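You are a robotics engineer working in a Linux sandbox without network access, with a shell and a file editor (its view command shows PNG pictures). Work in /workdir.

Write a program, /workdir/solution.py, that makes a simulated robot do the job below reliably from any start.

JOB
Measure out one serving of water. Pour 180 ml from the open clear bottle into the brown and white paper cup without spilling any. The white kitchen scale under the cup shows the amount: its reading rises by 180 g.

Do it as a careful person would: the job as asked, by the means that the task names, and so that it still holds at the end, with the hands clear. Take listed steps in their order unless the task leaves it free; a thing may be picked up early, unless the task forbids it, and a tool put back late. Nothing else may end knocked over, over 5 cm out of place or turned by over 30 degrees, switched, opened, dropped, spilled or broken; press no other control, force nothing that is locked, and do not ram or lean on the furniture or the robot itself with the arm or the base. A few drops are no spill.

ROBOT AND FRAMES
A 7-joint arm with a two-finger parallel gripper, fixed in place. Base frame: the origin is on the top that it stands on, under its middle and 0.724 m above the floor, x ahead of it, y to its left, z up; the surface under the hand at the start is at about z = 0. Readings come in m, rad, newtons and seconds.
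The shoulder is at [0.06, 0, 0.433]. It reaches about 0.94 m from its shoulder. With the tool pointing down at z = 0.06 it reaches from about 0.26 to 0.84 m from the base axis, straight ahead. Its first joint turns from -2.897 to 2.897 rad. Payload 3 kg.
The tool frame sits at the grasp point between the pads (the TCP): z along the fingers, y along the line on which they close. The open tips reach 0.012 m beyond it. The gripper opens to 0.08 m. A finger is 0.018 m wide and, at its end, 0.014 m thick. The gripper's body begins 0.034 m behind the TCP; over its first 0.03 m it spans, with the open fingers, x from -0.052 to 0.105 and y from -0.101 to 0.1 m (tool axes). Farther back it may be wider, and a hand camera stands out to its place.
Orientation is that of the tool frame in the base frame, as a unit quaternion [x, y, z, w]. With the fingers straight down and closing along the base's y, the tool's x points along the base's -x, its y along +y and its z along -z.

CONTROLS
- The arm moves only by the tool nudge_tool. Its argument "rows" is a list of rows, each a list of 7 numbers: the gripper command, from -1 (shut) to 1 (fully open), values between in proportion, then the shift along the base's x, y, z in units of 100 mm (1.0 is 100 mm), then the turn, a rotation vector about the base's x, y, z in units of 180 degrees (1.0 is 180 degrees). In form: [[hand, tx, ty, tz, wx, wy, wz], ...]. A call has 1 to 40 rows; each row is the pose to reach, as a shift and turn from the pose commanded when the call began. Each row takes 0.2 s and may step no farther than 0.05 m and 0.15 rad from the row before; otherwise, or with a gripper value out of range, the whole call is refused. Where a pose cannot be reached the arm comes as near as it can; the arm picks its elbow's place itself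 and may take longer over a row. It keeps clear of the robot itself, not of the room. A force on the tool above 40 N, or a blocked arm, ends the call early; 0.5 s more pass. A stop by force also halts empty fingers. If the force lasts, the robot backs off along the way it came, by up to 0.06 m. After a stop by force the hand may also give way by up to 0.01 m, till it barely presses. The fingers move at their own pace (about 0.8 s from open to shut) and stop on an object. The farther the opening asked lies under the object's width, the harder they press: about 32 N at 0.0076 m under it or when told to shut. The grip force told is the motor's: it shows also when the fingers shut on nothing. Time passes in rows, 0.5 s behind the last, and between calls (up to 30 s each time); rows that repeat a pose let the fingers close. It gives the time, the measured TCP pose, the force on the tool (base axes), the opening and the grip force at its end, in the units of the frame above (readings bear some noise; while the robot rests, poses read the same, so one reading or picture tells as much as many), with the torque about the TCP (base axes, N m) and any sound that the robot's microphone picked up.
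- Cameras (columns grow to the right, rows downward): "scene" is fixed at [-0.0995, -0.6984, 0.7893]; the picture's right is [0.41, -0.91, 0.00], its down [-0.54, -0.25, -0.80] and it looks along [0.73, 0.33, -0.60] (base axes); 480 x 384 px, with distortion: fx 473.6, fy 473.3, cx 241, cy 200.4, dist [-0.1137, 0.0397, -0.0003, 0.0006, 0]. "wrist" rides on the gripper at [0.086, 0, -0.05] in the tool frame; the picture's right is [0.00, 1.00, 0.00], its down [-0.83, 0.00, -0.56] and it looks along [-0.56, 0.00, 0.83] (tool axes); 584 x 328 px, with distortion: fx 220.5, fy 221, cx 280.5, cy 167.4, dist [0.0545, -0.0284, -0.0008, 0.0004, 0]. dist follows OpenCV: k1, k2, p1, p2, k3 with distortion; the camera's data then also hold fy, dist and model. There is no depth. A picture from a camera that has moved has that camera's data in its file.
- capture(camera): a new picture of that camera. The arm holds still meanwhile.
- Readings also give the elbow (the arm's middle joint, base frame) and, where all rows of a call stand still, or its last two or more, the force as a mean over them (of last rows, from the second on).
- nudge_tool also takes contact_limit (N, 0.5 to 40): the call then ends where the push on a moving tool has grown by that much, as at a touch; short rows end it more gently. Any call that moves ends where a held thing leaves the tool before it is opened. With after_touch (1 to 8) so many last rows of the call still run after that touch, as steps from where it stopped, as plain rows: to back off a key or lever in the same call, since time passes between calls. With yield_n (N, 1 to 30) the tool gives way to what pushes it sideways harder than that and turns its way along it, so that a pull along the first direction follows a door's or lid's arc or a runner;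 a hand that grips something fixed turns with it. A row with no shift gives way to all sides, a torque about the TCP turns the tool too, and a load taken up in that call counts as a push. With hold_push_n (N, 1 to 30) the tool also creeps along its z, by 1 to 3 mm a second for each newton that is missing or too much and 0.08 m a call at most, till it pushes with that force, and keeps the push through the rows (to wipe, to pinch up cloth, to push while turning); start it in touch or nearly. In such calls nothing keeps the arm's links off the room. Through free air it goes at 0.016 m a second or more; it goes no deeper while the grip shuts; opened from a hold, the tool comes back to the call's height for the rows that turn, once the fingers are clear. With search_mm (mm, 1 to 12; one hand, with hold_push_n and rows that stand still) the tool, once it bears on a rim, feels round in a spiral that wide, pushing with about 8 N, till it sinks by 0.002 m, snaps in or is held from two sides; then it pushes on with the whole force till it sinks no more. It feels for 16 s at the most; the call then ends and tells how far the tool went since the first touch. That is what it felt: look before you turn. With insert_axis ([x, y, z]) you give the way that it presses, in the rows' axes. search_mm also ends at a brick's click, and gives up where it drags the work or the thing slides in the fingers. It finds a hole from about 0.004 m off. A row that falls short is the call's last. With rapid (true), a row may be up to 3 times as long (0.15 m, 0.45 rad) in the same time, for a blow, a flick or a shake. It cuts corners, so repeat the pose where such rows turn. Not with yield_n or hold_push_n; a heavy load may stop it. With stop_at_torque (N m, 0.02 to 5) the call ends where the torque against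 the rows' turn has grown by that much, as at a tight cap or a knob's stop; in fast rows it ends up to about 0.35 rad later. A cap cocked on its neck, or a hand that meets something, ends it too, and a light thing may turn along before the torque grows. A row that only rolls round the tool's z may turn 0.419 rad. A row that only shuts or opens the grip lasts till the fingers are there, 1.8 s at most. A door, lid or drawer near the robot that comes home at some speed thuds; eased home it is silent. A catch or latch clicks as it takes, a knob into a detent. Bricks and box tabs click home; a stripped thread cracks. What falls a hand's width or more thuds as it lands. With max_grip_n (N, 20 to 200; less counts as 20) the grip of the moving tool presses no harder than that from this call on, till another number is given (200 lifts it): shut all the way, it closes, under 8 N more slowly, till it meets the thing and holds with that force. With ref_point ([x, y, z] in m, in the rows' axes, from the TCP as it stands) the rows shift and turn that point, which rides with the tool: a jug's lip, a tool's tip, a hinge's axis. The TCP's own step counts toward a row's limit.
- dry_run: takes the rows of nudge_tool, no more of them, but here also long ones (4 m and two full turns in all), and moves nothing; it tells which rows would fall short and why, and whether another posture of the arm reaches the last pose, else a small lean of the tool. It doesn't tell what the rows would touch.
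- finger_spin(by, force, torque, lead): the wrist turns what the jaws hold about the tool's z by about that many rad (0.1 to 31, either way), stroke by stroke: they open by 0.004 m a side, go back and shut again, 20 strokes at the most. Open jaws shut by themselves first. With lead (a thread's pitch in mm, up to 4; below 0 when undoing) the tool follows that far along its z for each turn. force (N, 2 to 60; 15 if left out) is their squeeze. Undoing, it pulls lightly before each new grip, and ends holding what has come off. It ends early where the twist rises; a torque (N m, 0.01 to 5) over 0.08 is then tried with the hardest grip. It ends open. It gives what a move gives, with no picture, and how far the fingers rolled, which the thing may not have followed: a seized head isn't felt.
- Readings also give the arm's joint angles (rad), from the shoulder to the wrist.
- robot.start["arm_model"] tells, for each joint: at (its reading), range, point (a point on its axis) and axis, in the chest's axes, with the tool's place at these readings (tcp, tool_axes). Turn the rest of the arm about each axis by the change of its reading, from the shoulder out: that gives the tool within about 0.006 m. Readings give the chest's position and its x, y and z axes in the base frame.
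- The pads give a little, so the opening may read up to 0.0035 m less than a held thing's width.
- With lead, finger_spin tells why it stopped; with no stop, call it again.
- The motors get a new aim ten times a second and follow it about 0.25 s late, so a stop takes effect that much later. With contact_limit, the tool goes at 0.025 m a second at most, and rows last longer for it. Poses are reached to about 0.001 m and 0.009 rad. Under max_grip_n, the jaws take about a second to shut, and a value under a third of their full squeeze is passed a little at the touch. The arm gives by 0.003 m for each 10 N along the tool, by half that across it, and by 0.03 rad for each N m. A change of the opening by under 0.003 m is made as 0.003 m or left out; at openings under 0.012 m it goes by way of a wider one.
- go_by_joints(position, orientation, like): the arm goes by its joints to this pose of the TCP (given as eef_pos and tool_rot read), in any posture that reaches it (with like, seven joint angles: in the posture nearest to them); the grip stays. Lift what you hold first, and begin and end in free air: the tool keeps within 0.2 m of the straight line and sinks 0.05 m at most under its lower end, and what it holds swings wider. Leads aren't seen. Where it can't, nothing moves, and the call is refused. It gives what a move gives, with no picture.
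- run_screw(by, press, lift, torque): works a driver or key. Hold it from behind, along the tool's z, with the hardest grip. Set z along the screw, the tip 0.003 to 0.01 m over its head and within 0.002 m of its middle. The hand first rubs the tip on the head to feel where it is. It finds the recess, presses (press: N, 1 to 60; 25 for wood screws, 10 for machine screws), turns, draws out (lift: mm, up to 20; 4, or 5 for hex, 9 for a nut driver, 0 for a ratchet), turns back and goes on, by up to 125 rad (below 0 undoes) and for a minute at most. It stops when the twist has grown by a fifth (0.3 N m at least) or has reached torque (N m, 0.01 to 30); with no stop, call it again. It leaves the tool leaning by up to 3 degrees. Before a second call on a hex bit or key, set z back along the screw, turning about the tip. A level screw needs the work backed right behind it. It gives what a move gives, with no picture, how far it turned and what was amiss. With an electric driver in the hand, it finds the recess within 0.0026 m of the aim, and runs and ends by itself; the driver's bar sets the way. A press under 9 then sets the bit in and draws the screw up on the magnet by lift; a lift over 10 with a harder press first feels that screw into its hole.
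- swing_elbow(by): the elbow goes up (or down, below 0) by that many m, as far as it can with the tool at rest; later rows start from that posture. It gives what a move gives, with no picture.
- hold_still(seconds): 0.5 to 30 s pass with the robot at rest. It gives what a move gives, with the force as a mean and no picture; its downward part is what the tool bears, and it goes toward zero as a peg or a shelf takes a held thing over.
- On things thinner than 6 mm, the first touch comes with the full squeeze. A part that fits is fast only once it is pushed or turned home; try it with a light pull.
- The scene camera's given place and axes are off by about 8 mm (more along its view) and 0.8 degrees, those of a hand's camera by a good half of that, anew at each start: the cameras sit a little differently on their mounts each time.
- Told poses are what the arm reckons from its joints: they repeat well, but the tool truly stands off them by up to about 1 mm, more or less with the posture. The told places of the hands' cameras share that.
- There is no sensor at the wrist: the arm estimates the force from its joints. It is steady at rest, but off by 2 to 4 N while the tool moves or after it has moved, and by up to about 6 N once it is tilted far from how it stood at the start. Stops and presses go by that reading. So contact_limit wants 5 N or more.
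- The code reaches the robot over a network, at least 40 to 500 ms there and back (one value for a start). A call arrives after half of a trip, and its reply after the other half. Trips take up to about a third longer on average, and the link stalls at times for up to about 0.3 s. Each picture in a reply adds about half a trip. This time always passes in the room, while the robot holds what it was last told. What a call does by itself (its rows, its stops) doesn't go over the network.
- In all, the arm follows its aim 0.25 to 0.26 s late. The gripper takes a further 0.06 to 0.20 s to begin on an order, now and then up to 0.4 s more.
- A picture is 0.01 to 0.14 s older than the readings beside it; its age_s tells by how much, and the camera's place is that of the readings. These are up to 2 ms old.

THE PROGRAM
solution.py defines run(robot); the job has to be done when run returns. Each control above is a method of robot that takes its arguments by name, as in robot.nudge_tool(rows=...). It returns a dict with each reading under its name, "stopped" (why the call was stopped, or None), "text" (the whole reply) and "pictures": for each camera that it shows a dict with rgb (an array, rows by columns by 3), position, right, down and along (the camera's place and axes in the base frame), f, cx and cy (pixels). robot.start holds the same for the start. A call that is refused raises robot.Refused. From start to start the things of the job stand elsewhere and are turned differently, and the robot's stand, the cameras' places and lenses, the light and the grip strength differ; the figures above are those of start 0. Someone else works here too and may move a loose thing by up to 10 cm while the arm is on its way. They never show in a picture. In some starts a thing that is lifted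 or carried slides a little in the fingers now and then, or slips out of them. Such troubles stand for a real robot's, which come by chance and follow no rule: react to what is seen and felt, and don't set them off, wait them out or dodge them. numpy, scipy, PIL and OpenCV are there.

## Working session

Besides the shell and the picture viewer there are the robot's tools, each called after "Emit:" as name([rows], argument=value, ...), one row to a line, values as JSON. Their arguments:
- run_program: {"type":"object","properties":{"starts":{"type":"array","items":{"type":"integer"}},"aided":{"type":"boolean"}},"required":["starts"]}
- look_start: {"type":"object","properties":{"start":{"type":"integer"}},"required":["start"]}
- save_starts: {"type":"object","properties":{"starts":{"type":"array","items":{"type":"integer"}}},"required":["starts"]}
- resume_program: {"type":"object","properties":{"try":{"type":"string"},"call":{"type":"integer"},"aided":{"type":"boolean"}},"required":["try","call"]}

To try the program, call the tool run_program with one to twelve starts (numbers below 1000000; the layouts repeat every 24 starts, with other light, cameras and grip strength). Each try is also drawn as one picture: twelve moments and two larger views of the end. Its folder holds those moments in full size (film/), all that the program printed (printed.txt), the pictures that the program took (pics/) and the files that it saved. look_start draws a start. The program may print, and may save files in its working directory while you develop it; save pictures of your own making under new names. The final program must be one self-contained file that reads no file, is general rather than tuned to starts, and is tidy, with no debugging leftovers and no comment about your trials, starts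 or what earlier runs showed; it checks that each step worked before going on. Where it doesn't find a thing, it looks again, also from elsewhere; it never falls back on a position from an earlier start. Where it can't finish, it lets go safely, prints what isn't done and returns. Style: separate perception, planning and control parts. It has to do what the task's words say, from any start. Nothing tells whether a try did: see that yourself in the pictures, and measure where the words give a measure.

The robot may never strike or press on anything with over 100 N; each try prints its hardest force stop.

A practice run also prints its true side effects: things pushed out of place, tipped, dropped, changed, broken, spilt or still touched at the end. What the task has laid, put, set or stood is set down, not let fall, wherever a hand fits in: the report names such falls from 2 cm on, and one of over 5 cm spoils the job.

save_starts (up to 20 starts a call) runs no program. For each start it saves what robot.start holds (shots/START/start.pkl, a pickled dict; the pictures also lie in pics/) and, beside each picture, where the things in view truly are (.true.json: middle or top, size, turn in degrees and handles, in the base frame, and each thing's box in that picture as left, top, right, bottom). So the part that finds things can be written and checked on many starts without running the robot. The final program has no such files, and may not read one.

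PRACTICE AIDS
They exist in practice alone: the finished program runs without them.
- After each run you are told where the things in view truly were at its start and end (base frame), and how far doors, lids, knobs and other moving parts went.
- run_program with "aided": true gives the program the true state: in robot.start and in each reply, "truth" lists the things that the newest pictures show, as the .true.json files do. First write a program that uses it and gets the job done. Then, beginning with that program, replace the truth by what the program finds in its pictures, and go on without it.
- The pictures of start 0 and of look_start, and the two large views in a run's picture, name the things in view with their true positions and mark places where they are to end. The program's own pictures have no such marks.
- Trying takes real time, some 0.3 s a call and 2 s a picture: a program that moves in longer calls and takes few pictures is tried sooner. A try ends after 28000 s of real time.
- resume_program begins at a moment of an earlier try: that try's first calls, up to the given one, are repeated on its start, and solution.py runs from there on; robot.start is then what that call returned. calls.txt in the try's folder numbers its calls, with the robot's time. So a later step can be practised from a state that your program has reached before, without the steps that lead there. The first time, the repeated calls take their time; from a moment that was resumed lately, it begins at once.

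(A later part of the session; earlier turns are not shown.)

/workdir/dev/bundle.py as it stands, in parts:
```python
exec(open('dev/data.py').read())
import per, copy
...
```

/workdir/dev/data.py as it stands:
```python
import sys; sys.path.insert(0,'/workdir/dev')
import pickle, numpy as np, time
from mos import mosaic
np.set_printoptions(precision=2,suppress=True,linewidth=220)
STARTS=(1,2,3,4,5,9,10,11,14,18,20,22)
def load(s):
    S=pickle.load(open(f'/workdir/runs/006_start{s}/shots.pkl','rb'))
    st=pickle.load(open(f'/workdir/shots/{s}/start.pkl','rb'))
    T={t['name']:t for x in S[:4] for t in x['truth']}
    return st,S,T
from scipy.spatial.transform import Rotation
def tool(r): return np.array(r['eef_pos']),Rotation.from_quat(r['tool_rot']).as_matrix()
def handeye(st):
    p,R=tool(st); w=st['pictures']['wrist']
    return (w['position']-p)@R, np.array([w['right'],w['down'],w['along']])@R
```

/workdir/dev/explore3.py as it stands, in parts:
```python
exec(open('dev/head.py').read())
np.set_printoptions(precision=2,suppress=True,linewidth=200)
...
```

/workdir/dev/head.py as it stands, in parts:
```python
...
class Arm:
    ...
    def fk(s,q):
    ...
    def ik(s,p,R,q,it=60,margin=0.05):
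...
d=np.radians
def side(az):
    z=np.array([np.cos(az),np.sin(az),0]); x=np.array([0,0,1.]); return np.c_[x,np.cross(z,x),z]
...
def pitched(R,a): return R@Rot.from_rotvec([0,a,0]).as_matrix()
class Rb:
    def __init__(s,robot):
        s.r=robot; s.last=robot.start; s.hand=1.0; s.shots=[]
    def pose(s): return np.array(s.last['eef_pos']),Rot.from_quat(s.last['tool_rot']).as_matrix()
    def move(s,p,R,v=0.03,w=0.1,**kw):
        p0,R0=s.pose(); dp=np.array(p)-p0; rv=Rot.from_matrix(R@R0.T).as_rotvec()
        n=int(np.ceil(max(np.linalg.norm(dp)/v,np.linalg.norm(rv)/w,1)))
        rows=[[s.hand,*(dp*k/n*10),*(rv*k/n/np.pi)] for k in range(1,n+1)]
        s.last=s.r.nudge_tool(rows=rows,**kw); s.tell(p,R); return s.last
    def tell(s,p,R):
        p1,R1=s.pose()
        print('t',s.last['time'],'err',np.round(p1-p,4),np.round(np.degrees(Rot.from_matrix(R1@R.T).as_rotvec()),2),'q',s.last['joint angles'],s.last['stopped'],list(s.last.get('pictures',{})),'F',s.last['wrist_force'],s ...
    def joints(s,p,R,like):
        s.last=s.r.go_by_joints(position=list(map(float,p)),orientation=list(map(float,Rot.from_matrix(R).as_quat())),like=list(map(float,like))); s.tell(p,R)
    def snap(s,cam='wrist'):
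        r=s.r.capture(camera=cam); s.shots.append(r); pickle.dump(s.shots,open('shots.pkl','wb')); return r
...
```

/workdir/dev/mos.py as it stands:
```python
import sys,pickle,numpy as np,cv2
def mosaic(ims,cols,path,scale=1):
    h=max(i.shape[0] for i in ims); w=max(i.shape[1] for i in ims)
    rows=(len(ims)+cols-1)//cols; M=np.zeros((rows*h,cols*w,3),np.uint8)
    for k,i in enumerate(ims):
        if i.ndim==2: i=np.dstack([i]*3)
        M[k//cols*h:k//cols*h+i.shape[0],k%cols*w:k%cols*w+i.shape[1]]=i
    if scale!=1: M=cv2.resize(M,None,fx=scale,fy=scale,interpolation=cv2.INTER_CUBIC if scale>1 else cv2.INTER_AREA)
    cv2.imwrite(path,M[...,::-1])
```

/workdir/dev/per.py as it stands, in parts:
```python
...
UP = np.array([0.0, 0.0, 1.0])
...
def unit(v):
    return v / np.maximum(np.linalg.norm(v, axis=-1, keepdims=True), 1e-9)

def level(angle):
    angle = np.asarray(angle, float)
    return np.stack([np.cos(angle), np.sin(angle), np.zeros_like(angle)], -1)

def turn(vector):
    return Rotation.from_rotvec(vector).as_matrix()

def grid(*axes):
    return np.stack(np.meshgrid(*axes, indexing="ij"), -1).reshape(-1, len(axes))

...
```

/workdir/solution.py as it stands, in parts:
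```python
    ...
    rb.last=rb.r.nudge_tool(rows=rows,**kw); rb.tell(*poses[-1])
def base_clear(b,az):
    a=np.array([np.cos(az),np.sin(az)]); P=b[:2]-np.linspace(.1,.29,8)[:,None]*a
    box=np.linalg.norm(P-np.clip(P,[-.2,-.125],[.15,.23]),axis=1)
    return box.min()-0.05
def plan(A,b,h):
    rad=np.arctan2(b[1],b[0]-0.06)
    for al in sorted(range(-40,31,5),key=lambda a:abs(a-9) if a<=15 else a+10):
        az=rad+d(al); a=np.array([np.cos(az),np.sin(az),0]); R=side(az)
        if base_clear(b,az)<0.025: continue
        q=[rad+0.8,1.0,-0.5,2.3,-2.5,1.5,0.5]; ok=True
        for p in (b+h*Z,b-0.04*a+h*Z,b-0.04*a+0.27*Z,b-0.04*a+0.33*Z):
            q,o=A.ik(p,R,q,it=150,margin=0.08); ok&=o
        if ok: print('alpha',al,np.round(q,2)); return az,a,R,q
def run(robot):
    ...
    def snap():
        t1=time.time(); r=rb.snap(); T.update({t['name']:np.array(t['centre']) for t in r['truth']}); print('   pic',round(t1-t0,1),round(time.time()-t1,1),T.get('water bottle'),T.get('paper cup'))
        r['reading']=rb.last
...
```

```bash
cd /workdir; cat > /tmp/a.py <<'E'
exec(open('dev/data.py').read())
from per import *
import json
exec(open('dev/head.py').read().split('class Rb')[0])
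src=open('solution.py').read(); Z=UP
exec(src[src.index('def base_clear'):src.index('def run')].replace("print('alpha',al,np.round(q,2)); ",""))
def pose(c,psi,phi,th,L,phi0):
    back=np.interp(th,[0,30,55,70],[.10,.06,.03,.022]); lat=np.interp(th,[0,55],[.04,.008]); z=np.interp(th,[0,30,55,70,90],[.353,.27,.19,.158,.15])
    phi=np.interp(th,[0,55],[phi0,phi]); th=d(th)
    dd=level(psi); n=level(psi+np.pi/2); T=turn(n*th); R=T@side(psi-np.pi/2+phi)
    return c-back*dd+lat*n+z*UP-T@(dd*.012)-R@[L,0,.004],R
def follow(A,q,p,R):
    p0,R0,_,_=A.fk(q); rv=Rot.from_matrix(R@R0.T).as_rotvec(); n=int(max(np.linalg.norm(p-p0)/.03,np.linalg.norm(rv)/.1)+1); ok=True
    for k in range(1,n+1):
        q,o=A.ik(p0+(p-p0)*k/n,turn(rv*k/n)@R0,q,margin=.03); ok&=o
    return q,ok
for s in (7,20,0,2,10,1,18):
    st=pickle.load(open(f'shots/{s}/start.pkl','rb')); A=Arm(st)
    T={t['name']:t for t in json.load(open(f'shots/{s}/pics/000_scene.true.json'))} if 0 else None
    import glob
    T={}
    for f in glob.glob(f'shots/{s}/**/*.true.json',recursive=True):
        j=json.load(open(f)); j=j if isinstance(j,list) else j.get('things',j); T.update({t['name']:t for t in j})
    b=np.array(T['water bottle']['centre'])*[1,1,0]; c=np.array(T['paper cup']['centre'])*[1,1,0]; yaw=0 if c[1]>-.1 else d(-45)
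    az,a,R,q0=plan(A,b,.117); print(s,b,'alpha',round(np.degrees(az-np.arctan2(b[1],b[0]-.06))),q0)
    if s==7: print(A.lim.T)
    q0,ok=follow(A,q0,b+.117*Z,R); q0,ok=follow(A,q0,b+.257*Z,R)
    for psi,phi in ((65,22),(75,25),(82,28)):
        q=q0; o=[]
        for th in (0,15,30,45,55,70,85,102):
            q,ok=follow(A,q,*pose(c,yaw+d(psi),d(phi),th,.096,d(60-psi))); 
            if th in (0,30,55,102): o.append(f'{th}:{"" if ok else "X"}{q.round(1)}'.replace('  ',' '))
        print('  ',psi,*o)
E
time python3 /tmp/a.py
```

```text
7 [0.6  0.03 0.  ] alpha -15 [ 1.13  0.05 -0.89  2.74 -2.67  1.22 -0.13]
[[-2.86 -1.73 -2.86  0.1  -2.86 -0.58 -3.65]
 [ 2.86  1.73  2.86  3.04  2.86  3.12  2.08]]
   65 0:[ 0.5 1.1 -0.7 1.4 -2.2 0.6 -0.2] 30:[ 0.4 1.3 -0.7 1.2 -2.6 0.5 -0.3] 55:[ 0.3 1.5 -0.8 0.8 -2.8 0.2 -0.4] 102:[ 0.4 1.4 -0.9 1. -1.4 0.1 -2.5]
   75 0:[ 0.4 1.1 -0.7 1.3 -2.2 0.6 -0.2] 30:[ 0.4 1.3 -0.8 1.1 -2.8 0.6 -0.1] 55:X[ 0.5 1.7 -1.5 1. -2.8 0.5 0.8] 102:X[ 0.  1.4 -0.4 0.8 -1.8 0.1 -2.7]
   82 0:[ 0.4 1.2 -0.6 1.2 -2.1 0.6 -0.2] 30:[ 0.4 1.5 -1.  1. -2.8 0.6 0.2] 55:X[ 0.5 1.7 -1.6 1.1 -2.8 0.8 0.9] 102:X[ 0.6 1.7 -1.7 1.1 -2.8 0.5 0.6]
20 [0.74 0.06 0.  ] alpha -10 [ 1.    0.47 -0.84  2.28 -2.78  0.96  0.15]
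   65 0:[ 0.5 1.1 -0.7 1.4 -2.2 0.6 -0.2] 30:[ 0.4 1.3 -0.8 1.2 -2.6 0.5 -0.2] 55:[ 0.3 1.5 -0.8 0.8 -2.8 0.2 -0.4] 102:[ 0.4 1.4 -0.9 1. -1.4 0.1 -2.5]
   75 0:[ 0.4 1.1 -0.7 1.3 -2.1 0.6 -0.2] 30:[ 0.4 1.4 -0.8 1.1 -2.8 0.6 -0. ] 55:X[ 0.5 1.7 -1.5 1. -2.8 0.5 0.8] 102:X[ 0.  1.4 -0.4 0.8 -1.8 0.1 -2.7]
   82 0:[ 0.4 1.2 -0.7 1.2 -2.1 0.6 -0.2] 30:[ 0.4 1.5 -1.  1. -2.8 0.6 0.2] 55:X[ 0.5 1.7 -1.6 1.1 -2.8 0.8 0.9] 102:X[ 0.6 1.7 -1.7 1.1 -2.8 0.5 0.6]
0 [ 0.43 -0.44  0.  ] alpha -15 [ 0.17  0.17 -0.87  2.62 -2.66  1.15 -0.06]
   65 0:[-0.3 1. -0.7 1.5 -2.3 0.7 -0.1] 30:[-0.4 1.2 -0.7 1.4 -2.7 0.6 -0.1] 55:X[-0.3 1.5 -1.  1.1 -2.8 0.3 0.1] 102:X[-0.4 1.7 -1.5 0.7 -2.1 -0.3 -1.1]
   75 0:[-0.4 1. -0.6 1.4 -2.3 0.7 -0.1] 30:X[-0.3 1.4 -0.9 1.3 -2.8 0.7 0.2] 55:X[-0.2 1.7 -1.4 1.2 -2.8 0.7 0.7] 102:[-0.7 1.3 -0.5 0.9 -2.4 0. -2. ]
   82 0:[-0.4 1.1 -0.6 1.4 -2.3 0.6 -0.1] 30:[-0.3 1.6 -1.1 1.2 -2.8 0.7 0.4] 55:X[-0.2 1.7 -1.5 1.3 -2.8 0.9 0.8] 102:X[-0.2 1.7 -1.6 1.2 -2.8 0.5 0.5]
2 [ 0.52 -0.42  0.  ] alpha -15 [ 0.24  0.3  -0.84  2.48 -2.65  1.07 -0.01]
   65 0:[-0.3 1. -0.7 1.5 -2.3 0.7 -0. ] 30:[-0.3 1.2 -0.8 1.4 -2.7 0.6 -0.1] 55:X[-0.3 1.5 -1.  1.1 -2.8 0.3 0.1] 102:X[-0.4 1.7 -1.5 0.7 -2.2 -0.3 -1.1]
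   75 0:[-0.4 1.1 -0.7 1.4 -2.3 0.7 -0. ] 30:X[-0.3 1.4 -0.9 1.3 -2.8 0.7 0.2] 55:X[-0.2 1.7 -1.4 1.2 -2.8 0.7 0.7] 102:[-0.7 1.3 -0.5 0.9 -2.4 0. -2. ]
   82 0:[-0.4 1.1 -0.7 1.4 -2.3 0.6 -0.1] 30:[-0.3 1.6 -1.1 1.2 -2.8 0.7 0.4] 55:X[-0.2 1.7 -1.5 1.3 -2.8 0.9 0.8] 102:X[-0.2 1.7 -1.6 1.2 -2.8 0.5 0.5]
10 [ 0.37 -0.28  0.  ] alpha -40 [ 0.22 -0.09 -0.37  2.92 -1.85  1.51 -0.31]
   65 0:[-0.4 1. -0.5 1.6 -2.4 0.8 -0.1] 30:[-0.4 1.1 -0.6 1.4 -2.7 0.7 -0.2] 55:X[-0.3 1.5 -1.  1.1 -2.8 0.3 0.1] 102:X[-0.4 1.7 -1.5 0.7 -2.2 -0.3 -1.1]
   75 0:[-0.5 1. -0.5 1.5 -2.4 0.7 -0.1] 30:X[-0.3 1.4 -0.9 1.3 -2.8 0.7 0.2] 55:X[-0.2 1.7 -1.4 1.2 -2.8 0.7 0.7] 102:[-0.7 1.3 -0.5 0.9 -2.4 0.1 -2. ]
   82 0:[-0.5 1. -0.5 1.4 -2.4 0.7 -0.1] 30:[-0.3 1.6 -1.1 1.2 -2.8 0.7 0.4] 55:X[-0.2 1.7 -1.5 1.3 -2.8 0.9 0.8] 102:X[-0.2 1.7 -1.6 1.2 -2.8 0.5 0.5]
1 [ 0.36 -0.5   0.  ] alpha -15 [-0.    0.18 -0.87  2.61 -2.66  1.14 -0.06]
   65 0:[-0.4 1. -0.6 1.5 -2.4 0.7 -0.1] 30:[-0.4 1.2 -0.7 1.4 -2.7 0.7 -0.2] 55:X[-0.3 1.5 -1.  1.1 -2.8 0.3 0.1] 102:X[-0.4 1.7 -1.5 0.7 -2.1 -0.3 -1.1]
   75 0:[-0.4 1. -0.6 1.5 -2.4 0.7 -0.1] 30:X[-0.3 1.4 -0.9 1.3 -2.8 0.7 0.2] 55:X[-0.2 1.7 -1.4 1.2 -2.8 0.7 0.7] 102:[-0.7 1.3 -0.5 0.9 -2.4 0. -2. ]
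   82 0:[-0.5 1.1 -0.6 1.4 -2.3 0.7 -0.1] 30:[-0.3 1.6 -1.1 1.2 -2.8 0.7 0.4] 55:X[-0.2 1.7 -1.5 1.3 -2.8 0.9 0.8] 102:X[-0.2 1.7 -1.6 1.2 -2.8 0.5 0.5]
18 [ 0.52 -0.58  0.  ] alpha -10 [-0.1   0.61 -0.78  2.06 -2.77  0.86  0.18]
   65 0:[-0.3 1. -0.7 1.5 -2.3 0.7 -0. ] 30:[-0.4 1.2 -0.7 1.4 -2.7 0.6 -0.1] 55:X[-0.3 1.5 -1.  1.1 -2.8 0.3 0.1] 102:X[-0.4 1.7 -1.5 0.7 -2.2 -0.3 -1.1]
   75 0:[-0.4 1. -0.7 1.4 -2.3 0.7 -0.1] 30:X[-0.3 1.4 -0.9 1.3 -2.8 0.7 0.2] 55:X[-0.2 1.7 -1.4 1.2 -2.8 0.7 0.7] 102:[-0.7 1.3 -0.5 0.9 -2.4 0. -2. ]
   82 0:[-0.4 1.1 -0.7 1.4 -2.3 0.6 -0.1] 30:[-0.3 1.6 -1.1 1.2 -2.8 0.7 0.4] 55:X[-0.2 1.7 -1.5 1.3 -2.8 0.9 0.8] 102:X[-0.2 1.7 -1.6 1.2 -2.8 0.5 0.5]
real	0m12.001s
user	0m11.942s
sys	0m0.089s
```

```bash
cd /workdir; grep -o "^t [0-9.]*\| q \[[^]]*\]" runs/005_start7/printed.txt | paste - - | awk 'NR<12||NR%8==0'; sed -n '/^def run/,$p' runs/005_start7/solution.py | head -40; echo; grep -o "^t [0-9.]*\| q \[[^]]*\]" runs/006_start1/printed.txt | paste - -
```

```text
t 2.4	 q [0.337, -0.302, -0.318, 2.468, -0.112, 0.962, 0.086]
t 6.8	 q [1.688, 0.501, -1.365, 2.859, -2.827, 1.248, 0.414]
t 9.0	 q [1.154, 1.1, -0.602, 2.529, -2.44, 1.487, 0.651]
t 11.1	 q [1.079, 1.126, -0.668, 2.363, -2.529, 1.379, 0.613]
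t 15.2	 q [1.145, 1.0, -0.766, 2.459, -2.611, 1.344, 0.607]
t 20.0	 q [0.534, 1.339, -0.798, 1.365, -2.695, 0.78, 0.489]
t 27.6	 q [0.3, 1.478, -0.876, 0.836, -2.115, 0.061, -1.222]
t 29.1	 q [0.314, 1.477, -0.899, 0.855, -2.061, 0.059, -1.297]
t 30.3	 q [0.316, 1.473, -0.909, 0.864, -2.016, 0.042, -1.36]
t 31.6	 q [0.328, 1.47, -0.925, 0.883, -1.955, 0.04, -1.442]
t 32.9	 q [0.33, 1.461, -0.932, 0.902, -1.854, 0.035, -1.583]
t 51.5	 q [0.346, 1.429, -0.923, 0.965, -1.709, 0.04, -1.834]
t 86.5	 q [0.349, 1.368, -0.864, 1.04, -1.55, 0.089, -2.192]
t 120.5	 q [0.817, 0.969, -0.506, 2.389, -2.683, 1.515, 0.435]
def run(robot):
    A=Arm(robot.start); rb=Rb(robot)
    T={t['name']:np.array(t['centre']) for t in robot.start['truth']}
    b=T['water bottle']*[1,1,0]; c=T['paper cup']*[1,1,0]; az=np.arctan2(c[1],c[0]); u=np.array([np.cos(az),np.sin(az),0]); n=np.array([-u[1],u[0],0])
    h=0.113
    rb.move(0.5*u+0.4*Z,down(az)); 
    R=side(az); p=b-0.08*u+0.3*Z
    q,ok=A.ik(p,R,[az+0.8,1.0,-0.5,2.3,-2.6,1.5,0.5]); print(q,ok)
    rb.joints(p,R,q)
    rb.move(b-0.07*u+h*Z,R); rb.move(b-0.004*u+h*Z,R,v=0.01)
    rb.hand=-1; rb.last=robot.nudge_tool(rows=[[-1,0,0,0,0,0,0]]*6)
    rb.move(b-0.004*u+(h+0.05)*Z,R,v=0.01); r=rb.snap()
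    psi=az+d(60); phi=d(22); dd=np.array([np.cos(psi),np.sin(psi),0]); L=0.213-h
    def lip(th):
        t=np.degrees(th)
        return c+np.cross(Z,dd)*np.interp(t,[0,50],[0.04,0.007])-dd*np.interp(t,[0,30,50,70],[0.10,0.05,0.028,0.025])+Z*np.interp(t,[0,30,50,70,90],[0.265,0.24,0.195,0.158,0.15])
    P=lambda t: pour_pose(lip(d(t)),psi,phi,d(t),L)
    rb.move(*P(0),v=0.015,w=0.04)
    path(rb,[P(t) for t in np.arange(2,71,2)]); rb.snap()
    log=[]
    for t in list(np.arange(72,80,2))+list(np.arange(80,97,1.0)):
        path(rb,[P(t-0.5),P(t)]); r=rb.snap(); log.append((rb.last['time'],np.degrees(np.arccos(rb.pose()[1][2,0]))))
        if t>=80:
          for k in range(2):
            rb.last=robot.hold_still(seconds=0.7); r=rb.snap(); log.append((rb.last['time'],np.degrees(np.arccos(rb.pose()[1][2,0]))))
    path(rb,[P(t) for t in np.arange(94,75,-3)]); rb.snap()
    path(rb,[P(t) for t in np.arange(72,-1,-4)])
    rb.move(b-0.004*u+(h+0.05)*Z,R,v=0.015,w=0.04)
    rb.move(b-0.004*u+(h+0.001)*Z,R,v=0.01)
    rb.hand=1; rb.last=robot.nudge_tool(rows=[[1,0,0,0,0,0,0]]*6)
    rb.move(b-0.07*u+h*Z,R)
    pickle.dump(log,open('log.pkl','wb'))

t 1.9	 q [-1.159, -0.457, 0.283, 2.655, 0.204, 0.764, -0.246]
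t 5.2	 q [-1.211, 0.422, 0.295, 1.641, -0.129, 1.096, -0.307]
t 11.2	 q [-0.049, 0.171, -0.822, 2.611, -2.663, 1.141, -0.073]
t 12.8	 q [-0.054, 0.443, -0.752, 2.564, -2.594, 1.215, 0.133]
t 14.7	 q [-0.054, 0.44, -0.752, 2.56, -2.583, 1.208, 0.124]
t 16.8	 q [-0.194, 0.948, -0.503, 2.332, -2.407, 1.344, 0.347]
t 18.9	 q [-0.237, 0.983, -0.529, 2.231, -2.438, 1.283, 0.323]
t 20.7	 q [-0.202, 0.958, -0.513, 2.304, -2.419, 1.321, 0.344]
t 22.7	 q [-0.038, 0.38, -0.805, 2.552, -2.628, 1.157, 0.084]
t 25.6	 q [-0.075, 1.41, -1.204, 1.501, -2.862, 0.674, 0.99]
t 27.0	 q [0.0, 1.717, -1.443, 1.468, -2.862, 0.571, 1.257]
t 28.0	 q [-0.002, 1.721, -1.445, 1.468, -2.861, 0.569, 1.251]
```

```bash
cd /workdir; cat > /tmp/a.py <<'E'
exec(open('dev/data.py').read())
from per import *
import json,glob
exec(open('dev/head.py').read().split('class Rb')[0])
src=open('solution.py').read(); Z=UP
exec(src[src.index('def base_clear'):src.index('def run')].replace("print('alpha',al,np.round(q,2)); ",""))
M=pickle.load(open('/tmp/mounts.pkl','rb'))
prof=np.array([[0,.032],[.127,.032],[.14,.030],[.16,.024],[.18,.0155],[.187,.0135],[.195,.0135],[.197,.0165],[.202,.0155],[.203,.0135],[.213,.0135]])
def pose(c,A,P,back,lat,th,L,A0=None):
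    k=np.interp(th,[0,55],[0,1]); P=P*k
    if A0 is not None: A=A0+(A-A0)*k
    rho=np.arccos(np.cos(d(th))/np.cos(P)) 
    R=side(A)@turn([0,-P,0])@turn([0,0,-rho])
    back=np.interp(th,[0,30,55,70],[.10,.06,.03,back]); lat=np.interp(th,[0,55],[.04,lat]); z=np.interp(th,[0,30,55,70,90],[.353,.27,.19,.158,.15])
    ax=R[:,0]; low=unit(-UP+ax*ax[2]) if th>0 else 0*UP
    return c-back*level(A+np.pi/2)-lat*level(A)+z*UP-.012*low-R@[L,0,.004],R
def margins(c,p,R,L,H):
    cam=p+R@H.eye
    T=c+np.array([[x,-0.104+y,0.018] for x in (-0.027,0.009) for y in (-0.006,0.010)])
    t=np.linspace(0,1,100)[:,None,None]; ray=cam+(T-cam)*t
    rc=np.hypot(ray[...,0]-c[0],ray[...,1]-c[1])-np.interp(ray[...,2],[.018,.13],[.029,.045]); dz=ray[...,2]-.13
    mc=np.hypot(np.maximum(rc,0),np.maximum(dz,0)).min()
    B=(ray-p)@R; zb=B[...,0]+0.213-L
    mb=(np.hypot(B[...,1],B[...,2]-0.004)-np.interp(zb,*prof.T)).min()
    cc=((T-cam)@R)@H.axes.T; uv=np.c_[280+220*cc[:,0]/cc[:,2],167+220*cc[:,1]/cc[:,2]]
    return mc*1e3,mb*1e3,uv.min()/4
c=np.array([0.974,0.008,0])
print(pose(c,d(-20),d(25),.02,.008,90,.096))
for s in (20,11):
    H=M[s]; h=np.clip(.2025-H.eye[0],.108,.125); L=.213-h; out=[]
    for psi,phi,back,lat in grid(np.arange(-35,-5,5),np.arange(10,40,5),[.012,.018,.024],[0,.008,.016]):
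        if np.hypot(back,lat)>.026: continue
        m=np.min([margins(c,*pose(c,d(psi),d(phi),back,lat,th,L),L,H) for th in (76,88,98)],0)
        out.append([psi,phi,back*1e3,lat*1e3,*m,m.min()])
    out=np.array(out); print(s,H.eye*1e3,h)
    for b in np.arange(-35,-5,5):
        o=out[out[:,0]==b]; print(o[np.argsort(-o[:,-1])[:3]].round(1).tolist())
def follow(A,q,p,R):
    p0,R0,_,_=A.fk(q); rv=Rot.from_matrix(R@R0.T).as_rotvec(); n=int(max(np.linalg.norm(p-p0)/.03,np.linalg.norm(rv)/.1)+1); ok=True
    for k in range(1,n+1):
        q,o=A.ik(p0+(p-p0)*k/n,turn(rv*k/n)@R0,q,margin=.03); ok&=o
    return q,ok
for s in (7,0):
    st=pickle.load(open(f'shots/{s}/start.pkl','rb')); A=Arm(st)
    yaw=0 if s==7 else d(-45); c=np.array([.974,.008,0] if s==7 else [.659,-.647,0])
    for q3 in (-.7,0,.3):
      for psi in (-30,-22,-15):
        q,ok=A.ik(*pose(c,yaw+d(psi),d(25),.024,.008,0,.096,yaw+d(-32)),[yaw+.1-q3*.5,1,q3,1.4,-2.2,.6,-.2]); o=[]
        for th in (0,15,30,45,55,70,85,102):
            q,ok=follow(A,q,*pose(c,yaw+d(psi),d(25),.024,.008,th,.096,yaw+d(-32))); 
            if th in (0,30,55,70,102): o.append(f'{th}:{"" if ok else "X"}{q[2:].round(1)}'.replace('  ',' '))
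        print(s,psi,*o)
E
time python3 /tmp/a.py
```

```text
(array([ 0.92, -0.1 ,  0.16]), array([[ 0.34,  0.4 ,  0.85],
       [ 0.94, -0.14, -0.31],
       [ 0.  ,  0.91, -0.42]]))
20 [ 83.91  -4.21 -50.07] 0.11858750000000001
[[-35.0, 15.0, 24.0, 8.0, 6.5, 17.2, 13.7, 6.5], [-35.0, 10.0, 24.0, 8.0, 7.2, 20.4, 6.4, 6.4], [-35.0, 10.0, 18.0, 16.0, 6.1, 18.6, 11.5, 6.1]]
[[-30.0, 15.0, 24.0, 8.0, 8.8, 17.7, 10.2, 8.8], [-30.0, 10.0, 18.0, 16.0, 8.8, 18.9, 8.2, 8.2], [-30.0, 15.0, 18.0, 16.0, 8.1, 15.7, 15.1, 8.1]]
[[-25.0, 15.0, 18.0, 16.0, 10.6, 16.0, 11.6, 10.6], [-25.0, 20.0, 24.0, 8.0, 10.1, 14.9, 13.2, 10.1], [-25.0, 20.0, 18.0, 16.0, 9.7, 12.7, 18.0, 9.7]]
[[-20.0, 20.0, 18.0, 16.0, 12.0, 13.2, 14.2, 12.0], [-20.0, 25.0, 24.0, 8.0, 11.6, 12.2, 15.6, 11.6], [-20.0, 25.0, 18.0, 16.0, 11.0, 9.8, 20.3, 9.8]]
[[-15.0, 25.0, 24.0, 8.0, 13.7, 13.0, 11.2, 11.2], [-15.0, 20.0, 12.0, 16.0, 11.0, 12.7, 11.1, 11.0], [-15.0, 30.0, 24.0, 0.0, 10.9, 10.9, 13.3, 10.9]]
[[-10.0, 25.0, 18.0, 16.0, 15.4, 11.4, 11.9, 11.4], [-10.0, 30.0, 24.0, 8.0, 15.1, 10.5, 12.9, 10.5], [-10.0, 25.0, 12.0, 16.0, 12.3, 10.2, 13.0, 10.2]]
11 [ 78.05  -0.07 -38.24] 0.12445424928725216
[[-35.0, 15.0, 24.0, 8.0, 2.1, 10.1, 7.2, 2.1], [-35.0, 20.0, 24.0, 8.0, 1.9, 7.3, 14.6, 1.9], [-35.0, 25.0, 24.0, 8.0, 1.6, 4.5, 14.6, 1.6]]
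[[-30.0, 20.0, 24.0, 8.0, 4.0, 8.0, 10.9, 4.0], [-30.0, 25.0, 24.0, 8.0, 3.7, 5.1, 16.8, 3.7], [-30.0, 15.0, 24.0, 8.0, 4.2, 10.7, 3.1, 3.1]]
[[-25.0, 20.0, 24.0, 8.0, 5.9, 8.6, 6.6, 5.9], [-25.0, 25.0, 24.0, 8.0, 5.7, 5.7, 13.8, 5.7], [-25.0, 15.0, 18.0, 16.0, 5.1, 9.6, 4.8, 4.8]]
[[-20.0, 20.0, 18.0, 16.0, 6.7, 7.5, 7.8, 6.7], [-20.0, 25.0, 24.0, 8.0, 7.6, 6.5, 9.3, 6.5], [-20.0, 30.0, 24.0, 0.0, 6.0, 4.8, 11.8, 4.8]]
[[-15.0, 30.0, 24.0, 0.0, 7.5, 5.8, 6.6, 5.8], [-15.0, 25.0, 18.0, 8.0, 5.6, 6.5, 5.5, 5.5], [-15.0, 25.0, 18.0, 16.0, 8.2, 5.4, 10.3, 5.4]]
[[-10.0, 30.0, 24.0, 8.0, 10.9, 5.5, 6.2, 5.5], [-10.0, 25.0, 12.0, 16.0, 6.7, 5.2, 6.4, 5.2], [-10.0, 25.0, 18.0, 16.0, 10.1, 6.2, 5.1, 5.1]]
7 -30 0:[-0.6 1.4 -2.1 0.7 -0.3] 30:[-0.7 1.3 -2.  0.4 -0.8] 55:[-0.6 1.1 -1.8 0.2 -1.4] 70:[-0.6 1.1 -1.7 0.2 -1.8] 102:[-0.6 1. -1.5 0.2 -2.7]
7 -22 0:[-0.6 1.4 -2.1 0.7 -0.3] 30:[-0.7 1.3 -2.2 0.4 -0.6] 55:[-0.8 0.9 -2.1 0. -1.1] 70:[-0.8 0.8 -1.9 -0. -1.5] 102:[-0.7 0.8 -1.5 -0. -2.6]
7 -15 0:[-0.6 1.4 -2.1 0.7 -0.3] 30:[-0.7 1.2 -2.4 0.4 -0.5] 55:[-0.7 0.7 -2.6 -0. -0.7] 70:[-0.7 0.5 -2. -0.1 -1.6] 102:[-0.4 0.6 -1.5 -0. -3. ]
7 -30 0:[-0.2 1.4 -2.3 0.9 -0.4] 30:[-0.2 1.4 -2.2 0.6 -0.9] 55:[-0.3 1.2 -2.  0.4 -1.6] 70:[-0.3 1.1 -1.9 0.3 -1.9] 102:[-0.3 1. -1.8 0.3 -2.7]
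7 -22 0:[-0.2 1.4 -2.3 0.9 -0.4] 30:[-0.3 1.3 -2.3 0.6 -0.8] 55:[-0.3 1. -2.2 0.2 -1.4] 70:[-0.4 0.9 -2.1 0.2 -1.7] 102:[-0.5 0.8 -1.7 0.1 -2.6]
7 -15 0:[-0.2 1.4 -2.3 0.9 -0.4] 30:[-0.3 1.3 -2.5 0.5 -0.7] 55:[-0.4 0.8 -2.5 0.1 -1.1] 70:[-0.5 0.6 -2.2 -0. -1.6] 102:[-0.3 0.6 -1.6 -0. -3. ]
7 -30 0:[ 0.  1.5 -2.4 1. -0.5] 30:[-0.  1.4 -2.3 0.7 -1. ] 55:[-0.1 1.2 -2.1 0.5 -1.6] 70:[-0.1 1.1 -2.  0.4 -1.9] 102:[-0.2 1. -1.9 0.3 -2.7]
7 -22 0:[ 0.  1.5 -2.4 1. -0.5] 30:[-0.1 1.4 -2.4 0.6 -0.9] 55:[-0.1 1.1 -2.3 0.3 -1.5] 70:[-0.2 0.9 -2.2 0.2 -1.8] 102:[-0.3 0.8 -1.9 0.1 -2.7]
7 -15 0:[ 0.  1.5 -2.4 1. -0.5] 30:[-0.1 1.3 -2.5 0.6 -0.8] 55:[-0.2 0.9 -2.5 0.1 -1.3] 70:[-0.3 0.6 -2.3 0. -1.7] 102:[-0.2 0.6 -1.7 0. -3. ]
0 -30 0:[-0.7 1.6 -2.2 0.7 -0.1] 30:[-0.7 1.5 -2.2 0.4 -0.5] 55:[-0.8 1.2 -2.1 0.1 -1. ] 70:[-0.9 1.1 -2.  0.1 -1.2] 102:[-1.2 1. -1.6 -0.2 -2. ]
0 -22 0:[-0.7 1.6 -2.2 0.7 -0.1] 30:[-0.7 1.4 -2.4 0.4 -0.4] 55:[-0.7 1.1 -2.6 0.1 -0.6] 70:[-0.8 1. -2.7 0. -0.7] 102:[-0.9 0.6 -2.8 -0.2 -1.1]
0 -15 0:[-0.7 1.6 -2.2 0.7 -0.1] 30:[-0.7 1.4 -2.6 0.4 -0.2] 55:X[-0.1 1.1 -2.8 0.2 -1. ] 70:X[-0.1 1. -2.8 0.2 -1.3] 102:[-0.4 0.6 -2.8 -0.1 -1.7]
0 -30 0:[-0.2 1.6 -2.4 0.9 -0.3] 30:[-0.3 1.5 -2.4 0.6 -0.8] 55:[-0.4 1.3 -2.2 0.3 -1.3] 70:[-0.4 1.2 -2.2 0.3 -1.6] 102:[-0.6 1.1 -2.  0.1 -2.3]
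0 -22 0:[-0.2 1.6 -2.4 0.9 -0.3] 30:[-0.3 1.5 -2.5 0.6 -0.7] 55:[-0.4 1.2 -2.5 0.2 -1. ] 70:[-0.5 1.1 -2.5 0.2 -1.2] 102:[-0.8 0.8 -2.5 -0.1 -1.6]
0 -15 0:[-0.2 1.6 -2.4 0.9 -0.3] 30:[-0.3 1.5 -2.6 0.6 -0.6] 55:X[-0.1 1.1 -2.8 0.2 -1. ] 70:X[-0.1 1. -2.8 0.2 -1.3] 102:[-0.4 0.6 -2.8 -0.1 -1.7]
0 -30 0:[-0.  1.6 -2.5 1. -0.4] 30:[-0.1 1.6 -2.4 0.7 -0.9] 55:[-0.1 1.3 -2.3 0.4 -1.4] 70:[-0.2 1.3 -2.2 0.4 -1.7] 102:[-0.4 1.2 -2.  0.2 -2.4]
0 -22 0:[-0.  1.6 -2.5 1. -0.4] 30:[-0.1 1.5 -2.5 0.7 -0.8] 55:[-0.2 1.2 -2.5 0.3 -1.2] 70:[-0.3 1.1 -2.5 0.2 -1.4] 102:[-0.6 0.9 -2.3 0. -1.9]
0 -15 0:[-0.  1.6 -2.5 1. -0.4] 30:[-0.1 1.5 -2.7 0.6 -0.7] 55:X[-0.1 1.1 -2.8 0.2 -1. ] 70:X[-0.1 1. -2.8 0.2 -1.3] 102:[-0.4 0.6 -2.8 -0.1 -1.7]
real	0m2.008s
user	0m1.780s
sys	0m0.185s
```

```bash
cd /workdir; cat > /tmp/a.py <<'E'
exec(open('dev/data.py').read())
from per import *
import json,glob
for s in range(24):
    T={}
    for k in (s,s+24):
      for f in glob.glob(f'shots/{k}/**/*.true.json',recursive=True):
        j=json.load(open(f)); j=j if isinstance(j,list) else j.get('things',j); T={**{t['name']:t for t in j},**T}
    b=np.array(T['water bottle']['centre'])*[1,1,0]; c=np.array(T['paper cup']['centre'])*[1,1,0]; yaw=0 if c[1]>-.1 else np.radians(-45)
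    gel=np.array([.73,.158,0] if yaw==0 else [.593,-.368,0]); rad=np.arctan2(b[1],b[0]-.06)
    o=[]
    for al in (-15,0):
        az=rad+np.radians(al); o.append(np.round(np.array([(gel-b)@level(az),(gel-b)@level(az+np.pi/2)])*1e3))
    print(s,'table xy',np.round([b@level(yaw),b@level(yaw+np.pi/2)],3).tolist(),'gel (along,left)',*o, [ (n,t['centre'],t.get('size')) for n,t in T.items() if s==0 and ('gel' in n or 'tablet' in n)])
E
python3 /tmp/a.py; python3 -c "
from PIL import Image; import glob
f=sorted(glob.glob('runs/006_start20/film/*'))+sorted(glob.glob('runs/005_start7/film/*')); print(f)"
```

```text
0 table xy [0.62, -0.008] gel (along,left) [ -1. 177.] [ 45. 171.] []
1 table xy [0.608, -0.102] gel (along,left) [-65. 262.] [  5. 270.] []
2 table xy [0.664, 0.066] gel (along,left) [-6. 94.] [19. 93.] []
3 table xy [0.699, 0.084] gel (along,left) [-34.  70.] [-15.  76.] []
4 table xy [0.575, 0.059] gel (along,left) [ 79. 122.] [108.  97.] []
5 table xy [0.505, -0.017] gel (along,left) [ 95. 229.] [151. 197.] []
6 table xy [0.629, -0.052] gel (along,left) [-40. 213.] [ 17. 216.] []
7 table xy [0.604, 0.032] gel (along,left) [ 98. 149.] [133. 118.] []
8 table xy [0.629, 0.069] gel (along,left) [30. 98.] [54. 87.] []
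9 table xy [0.683, -0.031] gel (along,left) [-73. 176.] [-25. 189.] []
10 table xy [0.456, 0.066] gel (along,left) [200. 137.] [228.  81.] []
11 table xy [0.626, -0.03] gel (along,left) [-22. 195.] [ 29. 194.] []
12 table xy [0.697, 0.017] gel (along,left) [-59. 131.] [-23. 141.] []
13 table xy [0.741, 0.006] gel (along,left) [-106.  127.] [-69. 150.] []
14 table xy [0.462, 0.005] gel (along,left) [152. 220.] [203. 173.] []
15 table xy [0.637, -0.069] gel (along,left) [-60. 224.] [ -0. 232.] []
16 table xy [0.523, -0.066] gel (along,left) [ 34. 272.] [104. 254.] []
17 table xy [0.703, 0.008] gel (along,left) [-69. 136.] [-31. 149.] []
18 table xy [0.78, -0.046] gel (along,left) [-169.  153.] [-124.  192.] []
19 table xy [0.598, 0.068] gel (along,left) [ 60. 107.] [85. 87.] []
20 table xy [0.74, 0.057] gel (along,left) [-28.  98.] [ -2. 101.] []
21 table xy [0.639, -0.097] gel (along,left) [-85. 245.] [-18. 259.] []
22 table xy [0.748, 0.079] gel (along,left) [-29.  75.] [-9. 81.] []
23 table xy [0.563, -0.057] gel (along,left) [ 11. 245.] [ 74. 234.] []
['runs/006_start20/film/00_0s.png', 'runs/006_start20/film/01_0s.png', 'runs/006_start20/film/02_9s.png', 'runs/006_start20/film/03_9s.png', 'runs/006_start20/film/04_9s.png', 'runs/006_start20/film/05_9s.png', 'runs/006_start20/film/06_15s.png', 'runs/006_start20/film/07_15s.png', 'runs/006_start20/film/08_15s.png', 'runs/006_start20/film/09_15s.png', 'runs/006_start20/film/10_19s.png', 'runs/006_start20/film/11_19s.png', 'runs/005_start7/film/00_0s.png', 'runs/005_start7/film/01_13s.png', 'runs/005_start7/film/02_28s.png', 'runs/005_start7/film/03_33s.png', 'runs/005_start7/film/04_44s.png', 'runs/005_start7/film/05_56s.png', 'runs/005_start7/film/06_68s.png', 'runs/005_start7/film/07_79s.png', 'runs/005_start7/film/08_91s.png',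 'runs/005_start7/film/09_97s.png', 'runs/005_start7/film/10_110s.png', 'runs/005_start7/film/11_124s.png']
```

```bash
cd /workdir; cat > /tmp/a.py <<'E'
exec(open('dev/data.py').read())
from scipy.optimize import least_squares
log=np.array(pickle.load(open('runs/005_start7/log.pkl','rb'))); vals=np.array(pickle.load(open('/tmp/rect.pkl','rb'))[1][:len(log)],float)
cmd=np.r_[np.arange(72,80,2),np.repeat(np.arange(80,97),3)]
print(len(log),len(cmd)); print(np.c_[log,cmd,vals][10:28].T)
def sim(p):
    th0,s1,s2,k,pw,lag=p; t=log[0,0]; m=0; d=0; out=[]; dt=.02
    for (T,_),c,c0 in zip(log,cmd,np.r_[cmd[0],cmd]):
        while t<T+.05:
            th=np.interp(t,[T-.7,T-.3],[c0,c]); e=s1*(th-th0)+s2*(th-th0)**2-m
            m+=dt*k*(max(e,0)/20)**pw; d+=dt*(m-d)/max(lag,dt); t+=dt
        out.append(d+14)
    return np.array(out)
for x0 in ([83,20,-.1,4,1,.2],[81,20,-.1,2,2.5,.2]):
    r=least_squares(lambda p:sim(p)-vals,x0,diff_step=1e-3); print(r.x,np.std(r.fun),r.fun.round(1))
E
python3 /tmp/a.py
```

```text
55 55
[[42.9  44.4  45.9  47.2  48.7  50.3  51.5  53.1  54.7  55.9  57.4  59.   60.2  61.8  63.3  64.6  66.3  67.8 ]
 [82.02 82.02 82.02 83.42 83.34 83.34 83.91 83.91 83.91 85.09 85.09 85.09 85.69 85.69 85.69 87.18 87.18 87.18]
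 [82.   82.   82.   83.   83.   83.   84.   84.   84.   85.   85.   85.   86.   86.   86.   87.   87.   87.  ]
 [14.   14.   14.   14.   15.   16.   17.   23.   27.   29.   37.   44.   50.   55.   61.   69.   77.   84.  ]]
[82.84 28.69 -0.67  2.31  0.92  0.  ] 1.082831680774804 [ 0.   0.   0.   0.   0.   0.   0.   0.   0.   0.   0.   0.   0.   0.2 -0.  -0.3  0.8 -0.5 -0.5  1.5 -0.  -1.2 -2.   0.9  1.3 -0.6  0.3  0.   1.3  0.8  1.1  0.9 -2.1 -1.8 -0.7 -1.9 -0.3  0.7  0.2  1.   2.4  0.3  0.7
  0.7 -0.3 -0.7  0.  -2.4 -1.8 -1.5  0.6  2.5  2.7 -0.7 -1.3]
[82.82 28.61 -0.67  2.39  0.9   0.24] 1.0720020962841665 [ 0.   0.   0.   0.   0.   0.   0.   0.   0.   0.   0.   0.   0.   0.1  0.1 -0.1  0.5 -0.6 -0.3  1.3 -0.1 -1.  -2.2  0.9  1.5 -0.8  0.3  0.2  1.1  0.8  1.2  0.8 -2.1 -1.7 -0.8 -1.9 -0.2  0.6  0.2  1.1  2.2  0.3  0.8
  0.6 -0.3 -0.6 -0.1 -2.4 -1.7 -1.6  0.6  2.5  2.7 -0.7 -1.2]/tmp/a.py:11: RuntimeWarning: overflow encountered in scalar power
  m+=dt*k*(max(e,0)/20)**pw; d+=dt*(m-d)/max(lag,dt); t+=dt
/tmp/a.py:11: RuntimeWarning: invalid value encountered in scalar subtract
  m+=dt*k*(max(e,0)/20)**pw; d+=dt*(m-d)/max(lag,dt); t+=dt
/tmp/a.py:11: RuntimeWarning: divide by zero encountered in scalar power
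  m+=dt*k*(max(e,0)/20)**pw; d+=dt*(m-d)/max(lag,dt); t+=dt
```

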